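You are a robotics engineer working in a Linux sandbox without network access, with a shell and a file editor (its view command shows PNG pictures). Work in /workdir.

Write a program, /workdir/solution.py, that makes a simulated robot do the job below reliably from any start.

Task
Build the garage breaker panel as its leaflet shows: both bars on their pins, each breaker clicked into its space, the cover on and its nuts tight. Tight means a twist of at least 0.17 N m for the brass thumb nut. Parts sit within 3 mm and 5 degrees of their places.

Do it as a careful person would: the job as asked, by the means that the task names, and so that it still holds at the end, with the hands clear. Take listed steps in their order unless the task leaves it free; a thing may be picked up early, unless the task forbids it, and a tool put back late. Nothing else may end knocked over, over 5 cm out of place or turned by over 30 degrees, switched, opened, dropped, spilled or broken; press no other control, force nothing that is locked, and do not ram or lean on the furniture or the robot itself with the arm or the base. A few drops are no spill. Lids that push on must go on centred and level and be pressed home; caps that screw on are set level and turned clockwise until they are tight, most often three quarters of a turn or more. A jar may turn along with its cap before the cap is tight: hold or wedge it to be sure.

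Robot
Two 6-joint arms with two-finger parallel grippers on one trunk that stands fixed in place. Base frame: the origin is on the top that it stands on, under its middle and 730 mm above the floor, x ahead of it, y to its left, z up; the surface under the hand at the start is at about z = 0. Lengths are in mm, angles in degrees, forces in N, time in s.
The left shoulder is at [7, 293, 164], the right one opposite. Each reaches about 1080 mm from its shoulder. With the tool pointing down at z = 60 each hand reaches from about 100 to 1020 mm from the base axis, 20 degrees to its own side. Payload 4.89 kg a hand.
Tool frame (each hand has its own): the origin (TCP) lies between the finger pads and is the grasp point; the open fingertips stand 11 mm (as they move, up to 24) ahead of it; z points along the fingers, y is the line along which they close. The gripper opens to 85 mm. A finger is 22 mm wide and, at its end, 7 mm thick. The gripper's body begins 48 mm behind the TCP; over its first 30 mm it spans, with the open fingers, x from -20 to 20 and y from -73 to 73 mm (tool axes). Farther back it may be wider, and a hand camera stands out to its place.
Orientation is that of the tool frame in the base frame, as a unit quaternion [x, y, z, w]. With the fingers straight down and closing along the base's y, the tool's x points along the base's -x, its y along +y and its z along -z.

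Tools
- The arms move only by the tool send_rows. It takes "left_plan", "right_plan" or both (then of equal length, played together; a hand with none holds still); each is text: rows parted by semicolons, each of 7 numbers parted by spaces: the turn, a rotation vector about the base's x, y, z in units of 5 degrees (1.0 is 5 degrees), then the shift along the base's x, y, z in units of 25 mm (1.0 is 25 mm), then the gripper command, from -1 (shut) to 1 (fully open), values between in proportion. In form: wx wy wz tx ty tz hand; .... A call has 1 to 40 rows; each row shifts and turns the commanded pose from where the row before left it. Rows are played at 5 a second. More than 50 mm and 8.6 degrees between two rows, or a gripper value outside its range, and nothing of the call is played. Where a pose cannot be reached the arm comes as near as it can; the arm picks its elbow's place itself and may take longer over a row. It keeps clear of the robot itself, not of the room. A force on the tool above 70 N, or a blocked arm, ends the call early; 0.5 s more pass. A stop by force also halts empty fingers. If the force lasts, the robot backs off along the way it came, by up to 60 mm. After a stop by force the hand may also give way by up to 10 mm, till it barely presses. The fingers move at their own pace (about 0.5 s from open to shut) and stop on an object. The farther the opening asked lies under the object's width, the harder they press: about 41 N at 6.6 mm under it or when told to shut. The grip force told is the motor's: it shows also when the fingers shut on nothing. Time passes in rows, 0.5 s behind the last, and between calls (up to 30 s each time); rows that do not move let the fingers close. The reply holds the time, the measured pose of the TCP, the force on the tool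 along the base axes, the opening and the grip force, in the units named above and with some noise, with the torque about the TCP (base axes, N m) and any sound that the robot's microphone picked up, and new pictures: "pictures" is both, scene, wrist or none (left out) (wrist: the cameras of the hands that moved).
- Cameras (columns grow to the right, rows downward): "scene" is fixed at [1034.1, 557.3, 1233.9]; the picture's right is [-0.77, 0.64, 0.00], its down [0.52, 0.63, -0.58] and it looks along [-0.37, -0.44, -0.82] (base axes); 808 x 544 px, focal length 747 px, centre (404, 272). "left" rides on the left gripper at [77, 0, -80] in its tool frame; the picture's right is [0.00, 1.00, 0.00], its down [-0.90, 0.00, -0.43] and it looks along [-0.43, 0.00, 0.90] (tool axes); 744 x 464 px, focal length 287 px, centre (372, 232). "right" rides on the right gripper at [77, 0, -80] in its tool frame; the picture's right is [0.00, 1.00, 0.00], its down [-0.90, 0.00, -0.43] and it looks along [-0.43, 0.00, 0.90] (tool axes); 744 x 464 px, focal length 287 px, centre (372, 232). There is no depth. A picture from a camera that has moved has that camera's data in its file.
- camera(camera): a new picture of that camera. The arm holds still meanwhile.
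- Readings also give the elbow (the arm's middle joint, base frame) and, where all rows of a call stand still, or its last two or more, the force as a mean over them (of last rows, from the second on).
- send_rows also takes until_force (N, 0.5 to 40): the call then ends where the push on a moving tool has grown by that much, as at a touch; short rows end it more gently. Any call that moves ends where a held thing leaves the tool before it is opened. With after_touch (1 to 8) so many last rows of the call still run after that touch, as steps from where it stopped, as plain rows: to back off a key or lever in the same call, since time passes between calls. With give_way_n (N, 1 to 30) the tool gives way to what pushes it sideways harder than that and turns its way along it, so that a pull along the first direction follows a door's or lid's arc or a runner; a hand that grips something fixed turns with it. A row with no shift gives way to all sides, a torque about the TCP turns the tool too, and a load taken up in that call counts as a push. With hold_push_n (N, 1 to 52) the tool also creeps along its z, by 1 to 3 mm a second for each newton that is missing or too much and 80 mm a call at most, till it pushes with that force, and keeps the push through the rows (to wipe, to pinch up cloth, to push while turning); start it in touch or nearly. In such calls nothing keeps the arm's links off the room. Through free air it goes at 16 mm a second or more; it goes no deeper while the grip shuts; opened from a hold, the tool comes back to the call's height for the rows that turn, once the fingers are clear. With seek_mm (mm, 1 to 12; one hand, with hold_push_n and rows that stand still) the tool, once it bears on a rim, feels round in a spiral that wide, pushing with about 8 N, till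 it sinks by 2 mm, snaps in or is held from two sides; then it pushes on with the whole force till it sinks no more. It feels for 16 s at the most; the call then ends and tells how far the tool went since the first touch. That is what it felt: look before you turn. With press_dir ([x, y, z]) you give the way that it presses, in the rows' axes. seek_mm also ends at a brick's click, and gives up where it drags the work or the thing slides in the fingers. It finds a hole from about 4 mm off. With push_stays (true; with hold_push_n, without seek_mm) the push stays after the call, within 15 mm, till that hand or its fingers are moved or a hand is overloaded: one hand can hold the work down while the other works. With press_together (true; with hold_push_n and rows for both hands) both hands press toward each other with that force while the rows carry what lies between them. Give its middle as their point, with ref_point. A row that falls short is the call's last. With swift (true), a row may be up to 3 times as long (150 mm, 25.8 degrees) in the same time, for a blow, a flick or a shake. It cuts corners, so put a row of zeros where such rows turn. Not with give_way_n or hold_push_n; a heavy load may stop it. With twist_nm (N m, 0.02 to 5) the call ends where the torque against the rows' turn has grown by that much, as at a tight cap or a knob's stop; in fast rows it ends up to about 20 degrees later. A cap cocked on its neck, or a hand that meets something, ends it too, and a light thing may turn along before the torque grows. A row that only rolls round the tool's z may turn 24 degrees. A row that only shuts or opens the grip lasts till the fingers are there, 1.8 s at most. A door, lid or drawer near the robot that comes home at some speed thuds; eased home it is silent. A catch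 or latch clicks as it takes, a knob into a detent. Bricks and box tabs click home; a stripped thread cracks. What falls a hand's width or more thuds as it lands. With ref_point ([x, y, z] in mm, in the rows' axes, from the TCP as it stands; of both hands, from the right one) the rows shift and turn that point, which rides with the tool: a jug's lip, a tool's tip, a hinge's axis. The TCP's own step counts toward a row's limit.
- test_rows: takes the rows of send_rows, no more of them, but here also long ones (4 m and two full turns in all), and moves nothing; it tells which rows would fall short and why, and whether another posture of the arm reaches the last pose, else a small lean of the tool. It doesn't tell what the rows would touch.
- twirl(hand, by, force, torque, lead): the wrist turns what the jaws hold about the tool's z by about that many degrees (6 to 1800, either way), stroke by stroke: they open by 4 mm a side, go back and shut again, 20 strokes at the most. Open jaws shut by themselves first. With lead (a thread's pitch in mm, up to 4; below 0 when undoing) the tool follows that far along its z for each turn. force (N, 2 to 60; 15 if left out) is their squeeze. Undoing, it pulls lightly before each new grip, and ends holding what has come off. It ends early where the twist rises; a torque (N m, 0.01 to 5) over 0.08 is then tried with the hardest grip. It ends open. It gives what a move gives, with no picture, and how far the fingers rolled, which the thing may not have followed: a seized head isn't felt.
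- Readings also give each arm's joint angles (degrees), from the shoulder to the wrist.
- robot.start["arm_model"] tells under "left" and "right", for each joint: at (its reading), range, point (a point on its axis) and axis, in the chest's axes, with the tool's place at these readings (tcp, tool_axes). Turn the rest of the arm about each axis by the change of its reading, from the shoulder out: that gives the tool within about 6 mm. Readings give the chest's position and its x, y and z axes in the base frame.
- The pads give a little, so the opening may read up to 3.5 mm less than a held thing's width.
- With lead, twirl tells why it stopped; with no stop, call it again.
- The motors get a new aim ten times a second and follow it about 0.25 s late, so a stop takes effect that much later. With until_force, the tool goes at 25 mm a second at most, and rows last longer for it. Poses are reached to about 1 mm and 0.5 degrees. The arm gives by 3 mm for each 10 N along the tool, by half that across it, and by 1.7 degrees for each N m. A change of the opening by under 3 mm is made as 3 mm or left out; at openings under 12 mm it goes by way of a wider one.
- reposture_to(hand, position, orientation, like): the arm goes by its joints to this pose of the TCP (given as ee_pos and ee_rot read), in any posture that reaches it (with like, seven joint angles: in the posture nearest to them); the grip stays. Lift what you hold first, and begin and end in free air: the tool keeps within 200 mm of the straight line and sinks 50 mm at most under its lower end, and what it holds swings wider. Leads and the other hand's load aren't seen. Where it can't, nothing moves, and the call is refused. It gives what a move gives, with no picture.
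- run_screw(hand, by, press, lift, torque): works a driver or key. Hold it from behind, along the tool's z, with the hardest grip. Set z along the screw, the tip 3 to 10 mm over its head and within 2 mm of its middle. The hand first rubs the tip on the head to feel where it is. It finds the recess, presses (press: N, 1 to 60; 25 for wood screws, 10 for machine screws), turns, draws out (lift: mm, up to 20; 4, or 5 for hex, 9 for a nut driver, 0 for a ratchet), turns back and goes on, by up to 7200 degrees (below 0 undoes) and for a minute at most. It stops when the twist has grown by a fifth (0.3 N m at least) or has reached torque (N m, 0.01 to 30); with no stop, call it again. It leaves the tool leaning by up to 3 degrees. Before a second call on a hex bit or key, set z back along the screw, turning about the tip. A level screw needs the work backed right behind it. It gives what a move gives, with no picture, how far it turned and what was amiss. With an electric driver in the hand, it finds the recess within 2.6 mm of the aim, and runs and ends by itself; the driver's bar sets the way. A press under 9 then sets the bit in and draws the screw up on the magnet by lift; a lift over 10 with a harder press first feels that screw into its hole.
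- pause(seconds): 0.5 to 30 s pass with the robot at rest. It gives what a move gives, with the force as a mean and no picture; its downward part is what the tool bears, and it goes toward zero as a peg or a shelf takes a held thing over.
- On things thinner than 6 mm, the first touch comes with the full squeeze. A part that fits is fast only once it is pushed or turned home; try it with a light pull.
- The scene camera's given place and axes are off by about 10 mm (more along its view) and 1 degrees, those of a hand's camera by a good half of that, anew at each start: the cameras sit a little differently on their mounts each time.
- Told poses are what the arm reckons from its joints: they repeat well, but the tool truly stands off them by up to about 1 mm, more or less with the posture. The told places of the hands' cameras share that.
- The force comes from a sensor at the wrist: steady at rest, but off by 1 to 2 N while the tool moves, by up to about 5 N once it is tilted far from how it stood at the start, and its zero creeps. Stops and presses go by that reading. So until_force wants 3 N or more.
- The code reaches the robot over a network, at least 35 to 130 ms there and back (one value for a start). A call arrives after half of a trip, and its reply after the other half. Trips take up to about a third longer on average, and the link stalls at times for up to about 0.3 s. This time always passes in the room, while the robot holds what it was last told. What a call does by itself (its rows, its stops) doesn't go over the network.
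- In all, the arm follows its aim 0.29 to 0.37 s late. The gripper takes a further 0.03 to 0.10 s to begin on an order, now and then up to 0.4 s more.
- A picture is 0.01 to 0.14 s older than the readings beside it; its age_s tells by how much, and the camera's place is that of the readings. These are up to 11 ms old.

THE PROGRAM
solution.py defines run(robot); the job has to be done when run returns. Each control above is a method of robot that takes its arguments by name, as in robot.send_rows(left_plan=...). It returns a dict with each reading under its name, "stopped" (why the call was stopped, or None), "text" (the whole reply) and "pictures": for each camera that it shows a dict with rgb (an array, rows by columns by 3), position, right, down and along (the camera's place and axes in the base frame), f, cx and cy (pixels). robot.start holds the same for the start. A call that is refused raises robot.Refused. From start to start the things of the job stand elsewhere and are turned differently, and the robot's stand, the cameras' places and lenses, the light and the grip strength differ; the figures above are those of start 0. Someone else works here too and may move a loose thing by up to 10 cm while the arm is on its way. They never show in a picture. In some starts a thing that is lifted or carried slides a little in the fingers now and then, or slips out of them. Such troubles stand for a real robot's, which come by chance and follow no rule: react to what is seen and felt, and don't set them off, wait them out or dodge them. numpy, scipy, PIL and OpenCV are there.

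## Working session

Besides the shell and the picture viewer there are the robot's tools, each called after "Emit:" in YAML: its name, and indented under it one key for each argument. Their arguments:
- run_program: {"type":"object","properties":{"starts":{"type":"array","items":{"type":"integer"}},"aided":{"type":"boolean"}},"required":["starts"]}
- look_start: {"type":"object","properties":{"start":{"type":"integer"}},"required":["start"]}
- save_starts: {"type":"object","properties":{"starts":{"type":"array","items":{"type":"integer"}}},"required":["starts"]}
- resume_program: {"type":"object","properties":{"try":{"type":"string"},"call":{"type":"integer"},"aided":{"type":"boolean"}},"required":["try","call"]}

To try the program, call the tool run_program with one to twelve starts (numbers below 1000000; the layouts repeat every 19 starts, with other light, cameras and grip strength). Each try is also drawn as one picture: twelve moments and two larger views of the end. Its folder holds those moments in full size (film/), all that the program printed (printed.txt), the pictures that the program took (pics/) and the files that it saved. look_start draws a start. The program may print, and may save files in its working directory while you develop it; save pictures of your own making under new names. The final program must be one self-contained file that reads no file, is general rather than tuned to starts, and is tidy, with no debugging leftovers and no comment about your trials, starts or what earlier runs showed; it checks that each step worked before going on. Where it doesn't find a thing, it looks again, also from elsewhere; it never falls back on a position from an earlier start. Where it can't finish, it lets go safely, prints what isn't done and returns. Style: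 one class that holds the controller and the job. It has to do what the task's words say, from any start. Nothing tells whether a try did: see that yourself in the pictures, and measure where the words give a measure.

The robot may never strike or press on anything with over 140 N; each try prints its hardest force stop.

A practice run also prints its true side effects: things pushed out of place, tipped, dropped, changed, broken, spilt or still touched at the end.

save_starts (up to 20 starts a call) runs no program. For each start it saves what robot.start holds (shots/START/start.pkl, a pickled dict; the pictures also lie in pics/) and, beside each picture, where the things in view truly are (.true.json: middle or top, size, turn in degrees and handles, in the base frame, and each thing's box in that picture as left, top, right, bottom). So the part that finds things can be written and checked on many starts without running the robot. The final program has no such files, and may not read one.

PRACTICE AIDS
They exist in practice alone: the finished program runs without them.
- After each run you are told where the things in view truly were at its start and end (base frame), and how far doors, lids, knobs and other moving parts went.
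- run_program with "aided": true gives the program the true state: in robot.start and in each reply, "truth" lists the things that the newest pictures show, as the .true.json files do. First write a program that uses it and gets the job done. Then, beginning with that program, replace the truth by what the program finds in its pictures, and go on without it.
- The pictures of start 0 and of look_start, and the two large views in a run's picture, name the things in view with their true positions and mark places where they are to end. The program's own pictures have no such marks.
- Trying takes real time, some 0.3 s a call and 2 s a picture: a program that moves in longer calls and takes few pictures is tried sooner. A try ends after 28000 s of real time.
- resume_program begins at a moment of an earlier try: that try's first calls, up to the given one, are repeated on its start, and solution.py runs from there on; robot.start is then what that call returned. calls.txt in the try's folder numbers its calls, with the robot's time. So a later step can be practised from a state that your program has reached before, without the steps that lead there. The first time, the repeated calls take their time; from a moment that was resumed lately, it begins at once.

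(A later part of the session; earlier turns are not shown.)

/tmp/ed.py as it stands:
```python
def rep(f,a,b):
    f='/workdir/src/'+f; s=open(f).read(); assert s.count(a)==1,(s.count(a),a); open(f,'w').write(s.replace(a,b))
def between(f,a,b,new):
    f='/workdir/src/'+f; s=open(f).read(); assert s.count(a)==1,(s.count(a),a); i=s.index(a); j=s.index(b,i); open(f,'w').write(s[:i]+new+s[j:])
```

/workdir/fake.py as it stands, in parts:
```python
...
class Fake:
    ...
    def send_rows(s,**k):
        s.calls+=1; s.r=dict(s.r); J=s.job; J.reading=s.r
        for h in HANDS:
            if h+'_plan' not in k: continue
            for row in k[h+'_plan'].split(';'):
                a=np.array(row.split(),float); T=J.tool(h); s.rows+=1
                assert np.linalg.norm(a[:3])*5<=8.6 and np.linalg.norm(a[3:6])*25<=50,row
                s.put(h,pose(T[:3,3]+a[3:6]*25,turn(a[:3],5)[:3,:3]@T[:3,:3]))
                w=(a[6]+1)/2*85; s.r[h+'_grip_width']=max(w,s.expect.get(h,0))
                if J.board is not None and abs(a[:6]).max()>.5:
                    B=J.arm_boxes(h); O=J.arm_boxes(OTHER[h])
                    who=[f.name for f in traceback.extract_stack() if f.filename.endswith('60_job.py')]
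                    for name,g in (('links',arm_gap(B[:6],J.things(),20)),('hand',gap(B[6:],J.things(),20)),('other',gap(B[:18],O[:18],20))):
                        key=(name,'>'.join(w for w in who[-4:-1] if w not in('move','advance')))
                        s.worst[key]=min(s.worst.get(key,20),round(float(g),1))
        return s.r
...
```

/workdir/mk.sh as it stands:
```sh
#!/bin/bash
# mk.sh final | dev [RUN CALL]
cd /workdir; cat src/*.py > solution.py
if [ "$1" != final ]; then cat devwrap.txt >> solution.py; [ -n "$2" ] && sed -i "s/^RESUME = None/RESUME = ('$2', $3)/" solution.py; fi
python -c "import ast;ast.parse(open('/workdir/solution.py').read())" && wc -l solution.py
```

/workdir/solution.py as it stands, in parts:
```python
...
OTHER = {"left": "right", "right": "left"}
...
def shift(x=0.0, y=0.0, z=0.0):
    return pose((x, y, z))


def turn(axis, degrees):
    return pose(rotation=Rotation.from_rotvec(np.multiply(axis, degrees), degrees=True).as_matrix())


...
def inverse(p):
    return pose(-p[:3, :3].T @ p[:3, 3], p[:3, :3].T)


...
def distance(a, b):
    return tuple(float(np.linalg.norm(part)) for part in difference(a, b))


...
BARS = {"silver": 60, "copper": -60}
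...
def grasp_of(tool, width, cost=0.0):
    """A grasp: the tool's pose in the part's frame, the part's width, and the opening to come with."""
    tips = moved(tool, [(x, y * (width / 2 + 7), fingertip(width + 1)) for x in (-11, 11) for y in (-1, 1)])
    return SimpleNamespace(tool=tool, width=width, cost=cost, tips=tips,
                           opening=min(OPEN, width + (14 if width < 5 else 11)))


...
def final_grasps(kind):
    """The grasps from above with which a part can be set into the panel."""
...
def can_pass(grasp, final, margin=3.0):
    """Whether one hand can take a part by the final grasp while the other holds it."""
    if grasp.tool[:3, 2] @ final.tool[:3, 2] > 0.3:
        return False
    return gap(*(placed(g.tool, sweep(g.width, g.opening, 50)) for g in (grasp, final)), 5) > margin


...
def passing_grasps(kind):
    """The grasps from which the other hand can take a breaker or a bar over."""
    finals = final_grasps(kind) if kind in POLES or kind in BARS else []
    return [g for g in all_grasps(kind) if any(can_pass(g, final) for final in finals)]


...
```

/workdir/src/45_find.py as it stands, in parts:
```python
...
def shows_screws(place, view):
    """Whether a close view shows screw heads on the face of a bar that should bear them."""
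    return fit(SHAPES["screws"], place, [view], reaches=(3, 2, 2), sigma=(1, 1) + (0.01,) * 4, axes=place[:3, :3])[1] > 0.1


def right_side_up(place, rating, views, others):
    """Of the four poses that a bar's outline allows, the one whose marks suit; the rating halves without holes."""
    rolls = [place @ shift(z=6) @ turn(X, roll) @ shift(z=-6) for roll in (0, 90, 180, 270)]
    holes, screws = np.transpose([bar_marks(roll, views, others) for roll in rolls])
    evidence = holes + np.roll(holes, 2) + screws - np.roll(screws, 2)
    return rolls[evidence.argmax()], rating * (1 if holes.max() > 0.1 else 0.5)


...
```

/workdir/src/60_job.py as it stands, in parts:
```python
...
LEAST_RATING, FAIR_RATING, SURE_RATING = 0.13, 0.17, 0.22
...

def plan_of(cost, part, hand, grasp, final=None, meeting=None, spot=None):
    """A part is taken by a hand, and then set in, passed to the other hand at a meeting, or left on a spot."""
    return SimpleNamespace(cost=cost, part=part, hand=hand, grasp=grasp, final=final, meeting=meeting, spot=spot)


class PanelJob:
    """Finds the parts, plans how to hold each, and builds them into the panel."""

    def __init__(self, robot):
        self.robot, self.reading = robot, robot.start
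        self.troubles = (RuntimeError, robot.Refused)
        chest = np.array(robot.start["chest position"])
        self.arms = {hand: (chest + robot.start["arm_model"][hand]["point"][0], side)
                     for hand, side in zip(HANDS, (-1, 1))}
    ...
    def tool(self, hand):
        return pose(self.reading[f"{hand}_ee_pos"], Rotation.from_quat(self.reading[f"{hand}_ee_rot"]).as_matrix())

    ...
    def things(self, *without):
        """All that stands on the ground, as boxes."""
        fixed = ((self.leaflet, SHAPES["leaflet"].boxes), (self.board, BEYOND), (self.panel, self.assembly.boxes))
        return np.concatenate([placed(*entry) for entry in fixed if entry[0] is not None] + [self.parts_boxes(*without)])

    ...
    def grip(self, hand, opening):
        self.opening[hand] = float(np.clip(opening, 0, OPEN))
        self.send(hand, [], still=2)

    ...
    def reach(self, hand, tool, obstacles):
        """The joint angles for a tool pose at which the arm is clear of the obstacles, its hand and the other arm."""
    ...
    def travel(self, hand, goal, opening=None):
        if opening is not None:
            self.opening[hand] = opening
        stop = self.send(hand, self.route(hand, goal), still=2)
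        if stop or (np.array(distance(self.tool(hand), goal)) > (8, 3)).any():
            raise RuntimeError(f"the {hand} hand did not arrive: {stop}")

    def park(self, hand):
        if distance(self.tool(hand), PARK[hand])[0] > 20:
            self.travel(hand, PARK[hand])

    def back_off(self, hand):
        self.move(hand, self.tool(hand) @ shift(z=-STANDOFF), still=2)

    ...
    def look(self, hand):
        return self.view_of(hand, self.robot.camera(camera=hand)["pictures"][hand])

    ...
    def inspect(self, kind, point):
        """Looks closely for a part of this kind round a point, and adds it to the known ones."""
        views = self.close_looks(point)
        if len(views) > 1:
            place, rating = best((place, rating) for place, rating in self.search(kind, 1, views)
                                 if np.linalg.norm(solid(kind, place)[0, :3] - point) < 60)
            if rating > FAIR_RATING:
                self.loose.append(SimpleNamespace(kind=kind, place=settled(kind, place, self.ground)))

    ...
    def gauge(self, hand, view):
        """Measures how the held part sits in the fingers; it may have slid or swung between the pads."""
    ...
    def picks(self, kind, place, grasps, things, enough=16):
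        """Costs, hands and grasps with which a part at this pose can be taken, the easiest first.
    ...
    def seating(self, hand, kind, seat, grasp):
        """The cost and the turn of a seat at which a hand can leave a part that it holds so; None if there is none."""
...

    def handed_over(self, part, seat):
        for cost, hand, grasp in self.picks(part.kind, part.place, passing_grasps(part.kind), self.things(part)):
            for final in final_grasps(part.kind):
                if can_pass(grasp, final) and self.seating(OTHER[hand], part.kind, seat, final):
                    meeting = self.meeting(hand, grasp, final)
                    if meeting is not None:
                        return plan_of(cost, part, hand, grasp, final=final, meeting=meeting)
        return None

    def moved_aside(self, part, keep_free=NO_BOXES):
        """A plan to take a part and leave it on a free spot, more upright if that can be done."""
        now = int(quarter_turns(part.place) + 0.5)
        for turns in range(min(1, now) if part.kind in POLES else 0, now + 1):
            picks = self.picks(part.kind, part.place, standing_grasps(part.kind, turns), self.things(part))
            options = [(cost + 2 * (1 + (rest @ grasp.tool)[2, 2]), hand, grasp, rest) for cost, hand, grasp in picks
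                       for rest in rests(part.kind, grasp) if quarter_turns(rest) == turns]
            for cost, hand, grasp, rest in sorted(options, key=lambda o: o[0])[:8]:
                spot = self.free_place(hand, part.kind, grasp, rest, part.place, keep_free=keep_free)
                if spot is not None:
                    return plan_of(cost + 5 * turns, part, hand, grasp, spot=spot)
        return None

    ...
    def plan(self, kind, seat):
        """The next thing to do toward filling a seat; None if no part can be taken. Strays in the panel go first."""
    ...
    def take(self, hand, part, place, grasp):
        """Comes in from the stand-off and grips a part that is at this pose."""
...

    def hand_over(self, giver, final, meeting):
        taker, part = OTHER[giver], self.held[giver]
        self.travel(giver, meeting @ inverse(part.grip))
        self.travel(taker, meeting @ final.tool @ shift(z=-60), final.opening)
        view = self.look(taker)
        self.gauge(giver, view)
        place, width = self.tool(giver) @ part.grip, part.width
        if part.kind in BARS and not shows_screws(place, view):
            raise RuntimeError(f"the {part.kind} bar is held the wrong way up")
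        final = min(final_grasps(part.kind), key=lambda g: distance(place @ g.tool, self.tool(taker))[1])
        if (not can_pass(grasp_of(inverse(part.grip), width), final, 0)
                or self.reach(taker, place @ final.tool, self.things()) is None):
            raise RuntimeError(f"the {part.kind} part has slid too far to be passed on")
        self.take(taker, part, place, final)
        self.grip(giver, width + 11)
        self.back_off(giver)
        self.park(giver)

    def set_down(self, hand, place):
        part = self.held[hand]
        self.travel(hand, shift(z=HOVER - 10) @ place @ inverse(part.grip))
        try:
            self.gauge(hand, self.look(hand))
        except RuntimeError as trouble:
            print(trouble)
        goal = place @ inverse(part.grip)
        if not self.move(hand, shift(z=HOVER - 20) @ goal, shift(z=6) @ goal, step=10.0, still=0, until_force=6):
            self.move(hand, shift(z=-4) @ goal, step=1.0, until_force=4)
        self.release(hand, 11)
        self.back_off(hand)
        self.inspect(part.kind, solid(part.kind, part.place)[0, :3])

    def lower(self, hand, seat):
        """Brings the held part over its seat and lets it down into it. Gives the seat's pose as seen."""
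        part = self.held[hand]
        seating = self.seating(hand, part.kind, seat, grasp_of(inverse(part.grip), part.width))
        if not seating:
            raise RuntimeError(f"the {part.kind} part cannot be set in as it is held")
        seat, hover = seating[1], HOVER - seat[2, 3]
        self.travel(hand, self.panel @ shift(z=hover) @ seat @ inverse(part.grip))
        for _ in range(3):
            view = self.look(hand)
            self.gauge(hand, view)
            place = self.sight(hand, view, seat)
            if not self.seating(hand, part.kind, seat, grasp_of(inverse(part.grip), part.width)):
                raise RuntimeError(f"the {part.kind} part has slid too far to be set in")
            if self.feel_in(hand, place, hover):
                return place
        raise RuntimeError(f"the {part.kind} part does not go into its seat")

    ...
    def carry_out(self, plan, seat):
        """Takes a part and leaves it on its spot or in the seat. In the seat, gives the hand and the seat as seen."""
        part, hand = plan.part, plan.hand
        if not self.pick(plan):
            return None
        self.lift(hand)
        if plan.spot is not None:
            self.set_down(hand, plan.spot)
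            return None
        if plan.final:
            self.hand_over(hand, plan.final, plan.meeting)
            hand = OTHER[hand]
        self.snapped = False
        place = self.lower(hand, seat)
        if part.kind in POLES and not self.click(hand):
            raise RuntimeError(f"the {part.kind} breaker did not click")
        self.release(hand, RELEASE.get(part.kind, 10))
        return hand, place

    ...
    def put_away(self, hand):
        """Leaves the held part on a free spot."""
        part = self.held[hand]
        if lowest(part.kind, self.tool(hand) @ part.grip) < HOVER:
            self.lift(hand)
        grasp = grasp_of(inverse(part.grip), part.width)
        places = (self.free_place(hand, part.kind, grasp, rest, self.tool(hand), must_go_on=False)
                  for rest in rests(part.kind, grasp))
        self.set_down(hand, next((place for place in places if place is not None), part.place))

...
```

View /workdir/v/a.png

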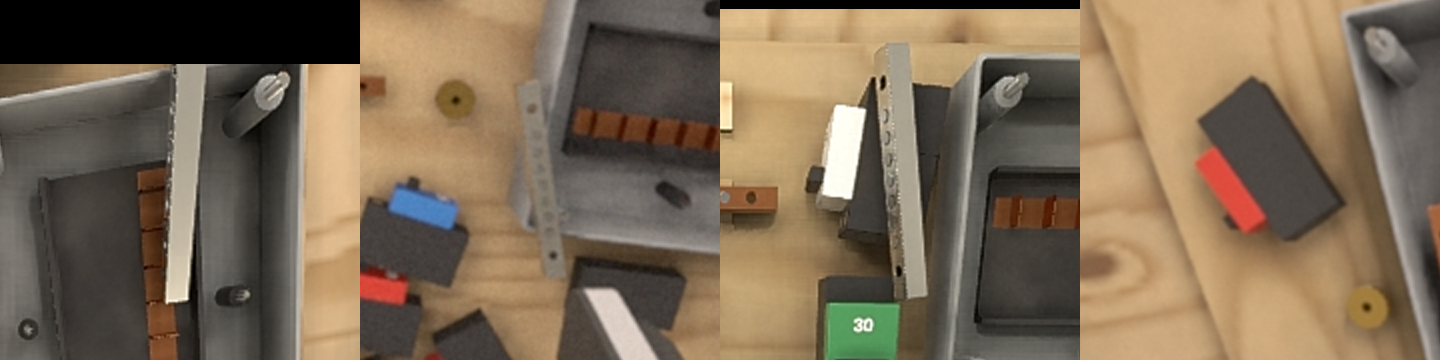

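Emit:
resume_program:
  try: "019_start46"
  call: 43
  aided: true

```text
start 46: the program ran to its end; ended at 725 s after 295 calls; force stops 0; side effects: none; picture: runs/027_start46/film.png
truly, at the start (base frame, mm): garage breaker panel middle [461.0, 35.0, 47.0], turned 89.0 degrees; neutral bar middle [379.0, -268.0, 26.0], turned 89.0 degrees; ground bar middle [428.0, -269.0, 26.0], turned 89.0 degrees; panel cover middle [529.0, 339.0, 34.0], turned 179.0 degrees; white double breaker middle [505.0, -334.0, 31.0], turned -114.0 degrees; blue breaker middle [389.0, -166.0, 21.0], turned -87.0 degrees; red breaker middle [692.0, -376.0, 19.0], turned -2.0 degrees; blue breaker middle [701.0, -261.0, 18.0], turned -1.0 degrees; yellow breaker middle [416.0, -403.0, 17.0], turned -92.0 degrees; green double breaker middle [511.0, -165.0, 45.0], turned 89.0 degrees; red breaker middle [508.0, -289.0, 45.0], turned 88.0 degrees; blue breaker middle [652.0, -51.0, 21.0], turned -126.0 degrees; red breaker middle [651.0, -196.0, 21.0], turned 142.0 degrees; blue breaker middle [701.0, 37.0, 19.0], turned -1.0 degrees; brass thumb nut middle [615.0, -102.0, 19.0], turned 139.0 degrees; brass thumb nut middle [673.0, 99.0, 19.0], turned 139.0 degrees
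truly, at the end (base frame, mm): garage breaker panel middle [461.0, 35.0, 47.0], turned 89.0 degrees; neutral bar middle [433.0, -56.0, 53.0], turned 84.0 degrees; ground bar middle [428.0, -269.0, 26.0], turned 89.0 degrees; panel cover middle [529.0, 339.0, 34.0], turned 179.0 degrees; white double breaker middle [505.0, -334.0, 31.0], turned -113.0 degrees; blue breaker middle [389.0, -166.0, 21.0], turned -85.0 degrees; red breaker middle [692.0, -376.0, 19.0], turned -2.0 degrees; blue breaker middle [701.0, -261.0, 18.0], turned -1.0 degrees; yellow breaker middle [416.0, -403.0, 17.0], turned -92.0 degrees; green double breaker middle [511.0, -165.0, 45.0], turned 89.0 degrees; red breaker middle [508.0, -289.0, 45.0], turned 88.0 degrees; blue breaker middle [652.0, -51.0, 21.0], turned -125.0 degrees; red breaker middle [651.0, -196.0, 21.0], turned 141.0 degrees; blue breaker middle [701.0, 37.0, 19.0], turned -1.0 degrees; brass thumb nut middle [615.0, -102.0, 19.0], turned 139.0 degrees; brass thumb nut middle [673.0, 99.0, 19.0], turned 139.0 degrees
Setback: the fingers met something on the way to the silver part.
Setback: the silver bar is held the wrong way up.
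Setback: no silver part is in sight.
Setback: no silver part is in sight.
Setback: no silver part is in sight.
Setback: no silver part is in sight.
Setback: no clear way for the left hand.
Setback: no silver part is in sight.
Stopped: the silver part could not be built in. Not done: silver, copper, white, blue, red, blue, yellow, green, red, blue, red, blue, cover, nut, nut, nut, nut
calls 331 clock 724.5 real 463 cpu 73
```

```bash
cd /workdir && grep -vE "rated review|     fit|survey|close_looks|park" runs/027_start46/log.txt | cut -c1-230 | head -70
```

```text
     find silver 1 [([429.0, -69.0, 56.0], 1, 0.25), ([466.0, 166.0, 18.0], 2, 0.03)]
     rated take_stock silver 0.02 moved [-1.4  0.8  5.3 -0.5  1.3 -0.1] truth-est 
STOCK leaflet [298.7  47.5  -0.   -0.   -0.   88.9] panel [460.9  34.5  12.   -0.    0.   88.5] missing {}
PLAN call 63 step 0 silver silver right HANDOVER cost 6.2 part [435.7 -69.6  55.4  43.7 -73.6 -62.4] w 13 tilt 25
64 181 carry_out>pick>travel  r 14  [ 437.2 -135.4  152.7] F [-0.6 -0.1  0.3] M 0.01 -0.06 -0.02 w 23.9 
65 carry_out>pick>look CAM r
66 185 carry_out>pick>take  r 10 7 [ 431.8 -110.1   92.4] F [-0.9  0.6  2.4] M 0.01 -0.12 -0.04 w 23.9 stopped in row 9 (right hand): the force on the tool changed by as much as was asked; the commanded pose now lies on the row's 
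SETBACK the fingers met something on the way to the silver part
67 186 let_go>grip  r 2  [ 431.7 -110.5   92.4] F [-0.6  0.6  2. ] M 0.01 -0.09 -0.04 w 23.9 
68 188 let_go>back_off  r 5  [ 439.  -143.8  164.6] F [-0.8  0.1  0.1] M -0.01 -0.05 -0.06 w 23.9 
     rated take_stock silver 0.02 moved [-1.5  1.4  6.1 -0.7  1.7 -0.2] truth-est 
STOCK leaflet [298.8  47.4  -0.   -0.   -0.   88.9] panel [460.9  34.5  12.   -0.    0.   88.5] missing {}
PLAN call 95 step 0 silver silver right HANDOVER cost 6.1 part [435.8 -69.4  55.6  43.7 -73.7 -62.4] w 13 tilt 25
96 244 carry_out>pick>travel  r 14  [ 438.  -134.7  153.2] F [-0.5 -0.6  0.8] M 0.01 -0.04 -0.03 w 23.9 
97 carry_out>pick>look CAM r
98 248 carry_out>pick>take  r 10 7 [ 428.8 -104.    80.5] F [-0.4  0.   1.7] M 0.01 -0.04 -0.02 w 23.9 
99 250 carry_out>pick>take>grip  r 2  [ 428.8 -104.2   80.3] F [-0.6 -1.   0.4] M -0.04 -0.04 0.00 w 13.1 
100 251 carry_out>lift  r 3 18 [ 429.2 -104.2   95.3] F [-1.  -0.6 -0.3] M 0.04 -0.11 -0.07 w 13.1 
101 253 carry_out>lift  r 5  [ 428.9 -104.3  159.6] F [-0.8 -0.2 -0.9] M 0.03 -0.06 -0.07 w 13.1 
102 256 carry_out>hand_over>travel  r 13  [620.7 -89.3 174.4] F [-0.9 -0.6  0.9] M -0.10 -0.05 -0.09 w 13.1 
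103 262 carry_out>hand_over>travel  l 22  [640.2  -8.  207.4] F [ 1.6  1.3 -2.4] M -0.35 0.14 -0.17 w 23.6 
104 carry_out>hand_over>look CAM l
     rated gauge silver 0.44 moved [ 1.3  0.8 -0.7 -0.   0.4  0.4] truth-est [ 0.6  1.7 -0.3]
     rated gauge silver 0.44 moved [ 1.3 -3.5  3.5 -0.   0.4  0.4] truth-est [ 0.6  1.7 -0.3]
     rated gauge silver 0.05 moved [ 0.3  0.  -0.  -0.   0.7  0.7] truth-est [ 1.6 -6.1  7.5]
     rated gauge silver 0.43 moved [ 7.2  0.6 -0.6 -0.   0.4  0.4] truth-est [ 0.7  1.8 -0.4]
     rated gauge silver 0.44 moved [-4.7  0.8 -0.7 -0.   0.4  0.4] truth-est [ 0.6  1.7 -0.3]
     rated gauge silver 0.02 moved [ 0.4 -0.7  0.6  0.  -1.7 -1.7] truth-est [10.5  0.4  1.2]
     rated gauge silver 0.04 moved [ 0.   0.2 -0.2 -0.   3.6  3.7] truth-est [-5.9  6.6 -5. ]
     gauge silver moved(tool axes) [-1.3  0.1  1.   0.   0.6  0. ] truth-est [ 0.6  1.7 -0.3]
SETBACK the silver bar is held the wrong way up
105 263 let_go>grip  l 2  [640.2  -7.9 207.5] F [ 1.4  1.3 -2.2] M -0.34 0.12 -0.16 w 23.6 
106 265 let_go>back_off  l 5  [640.3  48.8 264.1] F [ 1.4  0.2 -2.5] M -0.25 0.09 -0.17 w 23.6 
108 274 let_go>put_away>set_down>travel  r 13  [ 429.4 -107.   164.8] F [-0.4 -0.3 -0.1] M 0.01 -0.03 -0.03 w 13.1 
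109 let_go>put_away>set_down>look CAM r
     rated gauge silver 0.15 moved [ 0.4  1.4 -0.8  1.2 -0.2 -0.2] truth-est [-0.2 -0.1  0.4]
     rated gauge silver 0.13 moved [ 2.3  1.8  9.3  6.7 -0.9 -1.2] truth-est [-1.5 -3.1 -4.2]
     rated gauge silver 0.00 moved [ 0.1 -5.   3.9 -4.4  0.6  0.8] truth-est [1.2 1.2 6.5]
     rated gauge silver 0.14 moved [ 2.6  9.1  5.5  5.7 -0.7 -1. ] truth-est [-1.3 -2.4 -3.4]
     rated gauge silver 0.11 moved [ 1.4  0.2  5.7  3.8 -0.5 -0.7] truth-est [-2.3 -4.2 -8.5]
     rated gauge silver 0.31 moved [-0.4 -1.4 -2.3  2.3 -0.3 -0.4] truth-est [2.7 9.3 9.4]
     rated gauge silver 0.11 moved [ 0.7 -1.   2.5 -0.7  0.1  0.1] truth-est [ -2.6  -2.1 -11.8]
     gauge silver moved(tool axes) [11.6 -0.2  5.6 -0.  11.6 -0. ] truth-est [2.7 9.3 9.4]
110 278 let_go>put_away>set_down  r 9 6 [ 429.5 -104.1   90.5] F [-0.6 -0.3  0.8] M -0.08 -0.05 -0.06 w 13.1 
111 281 let_go>put_away>set_down  r 12 4 [ 430.7 -103.8   80.2] F [-0.6 -0.2  1.1] M -0.15 -0.04 -0.05 w 13.1 
112 282 let_go>put_away>set_down>release>grip  r 2  [ 430.7 -103.8   80.1] F [-0.7  0.   1.3] M -0.11 -0.06 -0.06 w 23.9 
113 284 let_go>put_away>set_down>back_off  r 5  [ 435.4 -151.8  144.2] F [-0.8  0.4  0.4] M -0.09 -0.05 -0.06 w 23.9 
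     find silver 1 [([433.0, -56.0, 53.0], 1, 0.14), ([461.0, 160.0, 27.0], 2, 0.04)]
     find silver 1 [([433.0, -56.0, 54.0], 1, 0.16), ([465.0, 170.0, 15.0], 1, 0.01)]
     rated take_stock silver 0.03 moved [-0.6  0.4  7.1 -0.3  1.1  0.6] truth-est 
     find silver 1 [([434.0, -56.0, 50.0], 1, 0.14), ([409.0, 2.0, 31.0], 1, 0.02)]
STOCK leaflet [298.6  48.7  -0.   -0.   -0.   88.9] panel [460.9  34.4  12.   -0.    0.   88.5] missing {'silver': 1}
SETBACK no silver part is in sight
     find silver 1 [([433.0, -56.0, 53.0], 1, 0.14), ([466.0, 167.0, 17.0], 1, 0.01)]
     rated take_stock silver 0.03 moved [1.3 1.5 1.4 0.5 0.3 0.2] truth-est 
     find silver 1 [([434.0, -56.0, 51.0], 1, 0.13), ([460.0, 161.0, 27.0], 1, 0.04)]
STOCK leaflet [298.8  47.8  -0.   -0.    0.   88.9] panel [461.   34.5  12.   -0.    0.   88.4] missing {'silver': 1}
SETBACK no silver part is in sight
     find silver 1 [([433.0, -56.0, 54.0], 1, 0.16), ([410.0, 4.0, 16.0], 1, 0.02)]
     rated take_stock silver 0.04 moved [ 2.3 -1.2  4.9 -0.3  0.6  0.2] truth-est 
     find silver 1 [([434.0, -56.0, 51.0], 1, 0.13), ([460.0, 161.0, 25.0], 1, 0.03)]
     find silver 1 [([432.0, -49.0, 53.0], 2, 0.11), ([461.0, 162.0, 27.0], 1, 0.04)]
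STOCK leaflet [298.7  47.3  -0.    0.   -0.   88.9] panel [460.8  34.4  12.   -0.    0.   88.4] missing {'silver': 1}
SETBACK no silver part is in sight
     find silver 1 [([432.0, -56.0, 53.0], 1, 0.16), ([448.0, 545.0, 11.0], 1, 0.01)]
     rated take_stock silver 0.02 moved [-0.   0.3  2.3  0.   0.7 -0.1] truth-est 
     find silver 1 [([433.0, -56.0, 52.0], 1, 0.13), ([408.0, 2.0, 32.0], 1, 0.02)]
STOCK leaflet [298.7  49.4  -0.   -0.   -0.   88.9] panel [460.8  34.6  12.   -0.    0.   88.5] missing {'silver': 1}
SETBACK no silver part is in sight
     find silver 1 [([433.0, -56.0, 54.0], 1, 0.17), ([960.0, -355.0, 8.0], 1, 0.07)]
```

```bash
cd /workdir && cat > /tmp/t2.py <<'EOF'
from ed import *
F='60_job.py'
between(F,'    def handed_over(self, part, seat):','    def moved_aside(','''    def passing(self, giver, kind, grasp, seat):
        """The grasp by which, and the meeting at which, the other hand can take a part over for a seat; or None."""
        for final in final_grasps(kind):
            if can_pass(grasp, final) and self.seating(OTHER[giver], kind, seat, final):
                meeting = self.meeting(giver, grasp, final)
                if meeting is not None:
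                    return final, meeting
        return None

    def handed_over(self, part, seat):
        for cost, hand, grasp in self.picks(part.kind, part.place, passing_grasps(part.kind), self.things(part)):
            if passing := self.passing(hand, part.kind, grasp, seat):
                return plan_of(cost, part, hand, grasp, passing=passing)
        return None

''')
between(F,'def plan_of(','class PanelJob','''def plan_of(cost, part, hand, grasp, passing=None, spot=None):
    """A part is taken by a hand, and then set in, passed to the other hand, or left on a spot."""
    return SimpleNamespace(cost=cost, part=part, hand=hand, grasp=grasp, passing=passing, spot=spot)


def held_by(part):
    """The grasp by which a part is held."""
    return grasp_of(inverse(part.grip), part.width)


''')
between(F,'    def hand_over(self, giver, final, meeting):','    def set_down(','''    def offer(self, giver, final, meeting):
        """Brings both hands to a meeting. Tells whether the held part shows the taker the face that it should."""
        taker, part = OTHER[giver], self.held[giver]
        self.travel(giver, meeting @ inverse(part.grip))
        self.travel(taker, meeting @ final.tool @ shift(z=-60), final.opening)
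        view = self.look(taker)
        self.gauge(giver, view)
        return part.kind not in BARS or shows_screws(self.tool(giver) @ part.grip, view)

    def hand_over(self, giver, passing, seat):
        taker, part = OTHER[giver], self.held[giver]
        if not self.offer(giver, *passing):
            self.back_off(taker)
            self.park(taker)
            part.grip = rolled(part.grip, 180)
            passing = self.passing(giver, part.kind, held_by(part), seat)
            if not passing or not self.offer(giver, *passing):
                raise RuntimeError(f"the {part.kind} bar is held the wrong way up")
        place, width = self.tool(giver) @ part.grip, part.width
        final = min(final_grasps(part.kind), key=lambda g: distance(place @ g.tool, self.tool(taker))[1])
        if not can_pass(held_by(part), final, 0) or self.reach(taker, place @ final.tool, self.things()) is None:
            raise RuntimeError(f"the {part.kind} part has slid too far to be passed on")
        self.take(taker, part, place, final)
        self.grip(giver, width + 11)
        self.back_off(giver)
        self.park(giver)

''')
rep(F,'''        if plan.final:
            self.hand_over(hand, plan.final, plan.meeting)''','''        if plan.passing:
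            self.hand_over(hand, plan.passing, seat)''')
s=open('src/'+F).read()
s=s.replace('seat, grasp_of(inverse(part.grip), part.width))','seat, held_by(part))').replace('        grasp = grasp_of(inverse(part.grip), part.width)\n','        grasp = held_by(part)\n')
open('src/'+F,'w').write(s)
rep(F,'            if rating > FAIR_RATING:\n','            if rating > FAIR_RATING * 0.88 ** max(0, self.setbacks - 1):\n')
rep(F,'"""Looks closely for a part of this kind round a point, and adds it to the known ones."""','"""Looks closely for a part round a point and adds it to the known ones; after setbacks, a doubtful one too."""')
rep('45_find.py','''def right_side_up(place''','''def rolled(place, degrees):
    """A bar's pose, rolled about its length."""
    return place @ shift(z=6) @ turn(X, degrees) @ shift(z=-6)


def right_side_up(place''')
rep('45_find.py','[place @ shift(z=6) @ turn(X, roll) @ shift(z=-6) for roll in (0, 90, 180, 270)]','[rolled(place, degrees) for degrees in (0, 90, 180, 270)]')
EOF
python - < /tmp/t2.py; sed -i 's/p\.final/p.passing/' devwrap.txt fake.py; grep -n "grasp_of(inverse\|\.final\b" src/*.py; ./mk.sh dev 019_start46 36 && cat only_bars.txt after_drop.txt >> solution.py; echo "FROM=(0,0)" >> solution.py
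```

```text
src/60_job.py:30:    return grasp_of(inverse(part.grip), part.width)
2158 solution.py
```

Emit:
resume_program:
  try: "019_start46"
  call: 43
  aided: true

```text
start 46: the program ran to its end; ended at 278 s after 70 calls; force stops 0; side effects: none; picture: runs/028_start46/film.png
truly, at the start (base frame, mm): garage breaker panel middle [461.0, 35.0, 47.0], turned 89.0 degrees; neutral bar middle [379.0, -268.0, 26.0], turned 89.0 degrees; ground bar middle [428.0, -269.0, 26.0], turned 89.0 degrees; panel cover middle [529.0, 339.0, 34.0], turned 179.0 degrees; white double breaker middle [505.0, -334.0, 31.0], turned -114.0 degrees; blue breaker middle [389.0, -166.0, 21.0], turned -87.0 degrees; red breaker middle [692.0, -376.0, 19.0], turned -2.0 degrees; blue breaker middle [701.0, -261.0, 18.0], turned -1.0 degrees; yellow breaker middle [416.0, -403.0, 17.0], turned -92.0 degrees; green double breaker middle [511.0, -165.0, 45.0], turned 89.0 degrees; red breaker middle [508.0, -289.0, 45.0], turned 88.0 degrees; blue breaker middle [652.0, -51.0, 21.0], turned -126.0 degrees; red breaker middle [651.0, -196.0, 21.0], turned 142.0 degrees; blue breaker middle [701.0, 37.0, 19.0], turned -1.0 degrees; brass thumb nut middle [615.0, -102.0, 19.0], turned 139.0 degrees; brass thumb nut middle [673.0, 99.0, 19.0], turned 139.0 degrees
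truly, at the end (base frame, mm): garage breaker panel middle [461.0, 35.0, 47.0], turned 88.0 degrees; neutral bar middle [402.0, 37.0, 49.0], turned 88.0 degrees; ground bar middle [522.0, 33.0, 49.0], turned 88.0 degrees; panel cover middle [529.0, 339.0, 34.0], turned 179.0 degrees; white double breaker middle [505.0, -334.0, 31.0], turned -112.0 degrees; blue breaker middle [389.0, -166.0, 21.0], turned -81.0 degrees; red breaker middle [692.0, -376.0, 19.0], turned -2.0 degrees; blue breaker middle [701.0, -261.0, 18.0], turned -1.0 degrees; yellow breaker middle [416.0, -403.0, 17.0], turned -92.0 degrees; green double breaker middle [511.0, -165.0, 45.0], turned 89.0 degrees; red breaker middle [508.0, -289.0, 45.0], turned 88.0 degrees; blue breaker middle [652.0, -51.0, 21.0], turned -124.0 degrees; red breaker middle [651.0, -196.0, 21.0], turned 138.0 degrees; blue breaker middle [701.0, 37.0, 19.0], turned -1.0 degrees; brass thumb nut middle [615.0, -102.0, 19.0], turned 139.0 degrees; brass thumb nut middle [673.0, 99.0, 19.0], turned 139.0 degrees
Stopped: enough. Not done: white, blue, red, blue, yellow, green, red, blue, red, blue, cover, nut, nut, nut, nut
calls 106 clock 278.1 real 144 cpu 22
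```

```bash
cd /workdir && grep -vE "rated (review|gauge)|     fit|survey|close_looks" runs/028_start46/log.txt | cut -c1-170 | head -34; ./mk.sh dev 019_start48 30 && cat only_bars.txt after_drop.txt >> solution.py; echo "FROM=(0,0)" >> solution.py
```

```text
37 115 let_go>park>travel  r 15  [ 450.1 -410.2  379.7] F [-0.1  0.1  0.3] M -0.01 0.00 -0.02 w 21.7 
     find silver 1 [([429.0, -69.0, 56.0], 1, 0.25), ([385.0, 556.0, 4.0], 1, 0.03)]
     rated take_stock silver 0.02 moved [-1.9  1.6  6.3 -0.   1.7  0.1] truth-est 
STOCK leaflet [298.7  47.5  -0.   -0.   -0.   88.9] panel [460.9  34.5  12.   -0.    0.   88.5] missing {}
PLAN call 63 step 0 silver silver right HANDOVER cost 6.2 part [435.8 -69.6  55.1  43.8 -74.  -61.9] w 13 tilt 25
64 181 carry_out>pick>travel  r 14  [ 437.8 -134.3  153.1] F [-0.5 -0.4  0.6] M 0.03 -0.05 -0.03 w 24.3 
65 carry_out>pick>look CAM r
PLAN call 65 step 0 silver silver right HANDOVER cost 7.4 part [435.7 -73.3  55.1  43.8 -74.  -61.8] w 13 tilt 39
66 183 carry_out>pick>travel  r 4  [ 433.9 -158.2  149.9] F [-1.2 -0.5  0.8] M -0.02 -0.09 -0.12 w 24.3 
67 carry_out>pick>look CAM r
68 188 carry_out>pick>take  r 10 7 [ 429.6 -108.1   87.9] F [-0.7 -0.5  1.7] M -0.08 -0.07 -0.06 w 23.9 
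69 189 carry_out>pick>take>grip  r 2  [ 430.4 -108.    89.5] F [-0.6  0.5  4.9] M 0.00 -0.14 -0.11 w 13.1 
70 190 carry_out>lift  r 3 18 [ 429.9 -107.9  102.4] F [-0.9 -0.1  0. ] M -0.03 -0.06 -0.10 w 13.1 
71 192 carry_out>lift  r 5  [ 430.3 -107.9  168.5] F [-0.5 -0.3 -0.3] M 0.00 0.00 -0.06 w 13.1 
72 196 carry_out>hand_over>offer>travel  r 12  [628.6 -95.3 180.2] F [-1.6 -0.5  0.4] M -0.07 -0.10 -0.17 w 13.1 
73 200 carry_out>hand_over>offer>travel  l 20  [634.2  -4.3 203.2] F [ 1.9  1.  -1.8] M -0.25 0.17 -0.20 w 23.2 
74 carry_out>hand_over>offer>look CAM l
     gauge silver moved(tool axes) [-0.6  0.1  2.   0.   0.3  0. ] truth-est [1.2 1.7 0.2]
75 202 carry_out>hand_over>back_off  l 5  [633.8  53.  260.3] F [ 1.4  0.7 -2.8] M -0.33 0.09 -0.15 w 23.2 
76 207 carry_out>hand_over>park>travel  l 18  [449.9 409.3 380.3] F [0.1 0.4 1.1] M -0.03 0.01 0.00 w 23.2 
77 213 carry_out>hand_over>offer>travel  r 25  [574.   45.3 179.7] F [-0.5 -1.2  0.3] M 0.03 -0.01 -0.06 w 13.1 
78 216 carry_out>hand_over>offer>travel  l 12  [567.4 137.9 202.1] F [ 1.8  0.2 -1.7] M -0.17 0.15 -0.19 w 23.2 
79 carry_out>hand_over>offer>look CAM l
     gauge silver moved(tool axes) [-0.6  0.  -0.2  0.   0.4 -0. ] truth-est [ 0.8  1.8 -0.3]
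80 220 carry_out>hand_over>take  l 8 7 [566.2  95.7 160.3] F [ 1.8  0.9 -1.2] M -0.19 0.16 -0.20 w 23.2 
81 221 carry_out>hand_over>take>grip  l 2  [566.6  96.  160.2] F [ 4.3  1.5 -1.9] M -0.20 0.24 -0.03 w 12.3 
82 223 carry_out>hand_over>grip  r 2  [574.3  45.7 179.8] F [-0.9 -0.7  1.3] M -0.03 -0.05 -0.10 w 23.9 
83 224 carry_out>hand_over>back_off  r 5  [573.8 -12.3 235.8] F [-0.6  0.   0.2] M -0.02 -0.01 -0.08 w 23.9 
84 231 carry_out>hand_over>park>travel  r 27  [ 450.1 -410.1  379.3] F [-0.1 -0.2 -0.1] M 0.03 0.03 -0.01 w 23.9 
85 234 carry_out>lower>travel  l 11  [401.3  35.9 134.9] F [0.8 0.1 0. ] M 0.01 0.11 0.01 w 12.0 
86 carry_out>lower>look CAM l
     gauge silver moved(tool axes) [ 0.3 -0.8 -1.5 -0.   0.4 -0. ] truth-est [ 0.3  0.6 -1.4]
87 237 carry_out>lower>feel_in  l 7 9 [401.2  35.5  82.8] F [0.4 0.4 0.2] M -0.06 0.05 0.01 w 12.0 
88 240 carry_out>lower>feel_in  l 12 6 [401.8  36.1  69.2] F [-0.2  1.1  0.4] M -0.16 -0.04 0.03 w 12.0 stopped in row 11 (left hand): the force on the tool changed by as
2158 solution.py
```

Emit:
resume_program:
  try: "019_start48"
  call: 37
  aided: true

```text
start 48: the program ran to its end; ended at 210 s after 54 calls; force stops 0; side effects: none; picture: runs/029_start48/film.png
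truly, at the start (base frame, mm): garage breaker panel middle [566.0, 8.0, 47.0], turned -97.0 degrees; neutral bar middle [500.0, -295.0, 26.0], turned 90.0 degrees; ground bar middle [550.0, -295.0, 26.0], turned 90.0 degrees; panel cover middle [635.0, 315.0, 34.0], turned -180.0 degrees; white double breaker middle [800.0, -254.0, 31.0], turned -8.0 degrees; blue breaker middle [647.0, -214.0, 21.0], turned -179.0 degrees; red breaker middle [763.0, -172.0, 21.0], turned -91.0 degrees; blue breaker middle [542.0, -413.0, 21.0], turned -91.0 degrees; yellow breaker middle [629.0, -425.0, 18.0], turned -90.0 degrees; green double breaker middle [662.0, -322.0, 31.0], turned 140.0 degrees; red breaker middle [454.0, -230.0, 19.0], turned 180.0 degrees; blue breaker middle [825.0, 46.0, 17.0], turned 0.0 degrees; red breaker middle [707.0, -244.0, 21.0], turned -174.0 degrees; blue breaker middle [709.0, -65.0, 21.0], turned -24.0 degrees; brass thumb nut middle [736.0, 62.0, 19.0], turned 111.0 degrees; brass thumb nut middle [559.0, -190.0, 19.0], turned -33.0 degrees
truly, at the end (base frame, mm): garage breaker panel middle [566.0, 8.0, 47.0], turned -97.0 degrees; neutral bar middle [626.0, 1.0, 49.0], turned -97.0 degrees; ground bar middle [507.0, 15.0, 49.0], turned -97.0 degrees; panel cover middle [635.0, 315.0, 34.0], turned -180.0 degrees; white double breaker middle [800.0, -254.0, 31.0], turned -7.0 degrees; blue breaker middle [647.0, -214.0, 21.0], turned 180.0 degrees; red breaker middle [763.0, -172.0, 21.0], turned -90.0 degrees; blue breaker middle [542.0, -413.0, 21.0], turned -91.0 degrees; yellow breaker middle [629.0, -425.0, 18.0], turned -90.0 degrees; green double breaker middle [662.0, -322.0, 31.0], turned 137.0 degrees; red breaker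 middle [454.0, -230.0, 19.0], turned 180.0 degrees; blue breaker middle [825.0, 46.0, 17.0], turned 0.0 degrees; red breaker middle [707.0, -244.0, 21.0], turned -176.0 degrees; blue breaker middle [709.0, -65.0, 21.0], turned -16.0 degrees; brass thumb nut middle [736.0, 62.0, 19.0], turned 111.0 degrees; brass thumb nut middle [559.0, -190.0, 19.0], turned -33.0 degrees
Stopped: enough. Not done: white, blue, red, blue, yellow, green, red, blue, red, blue, cover, nut, nut, nut, nut
calls 84 clock 210.4 real 96 cpu 18
```

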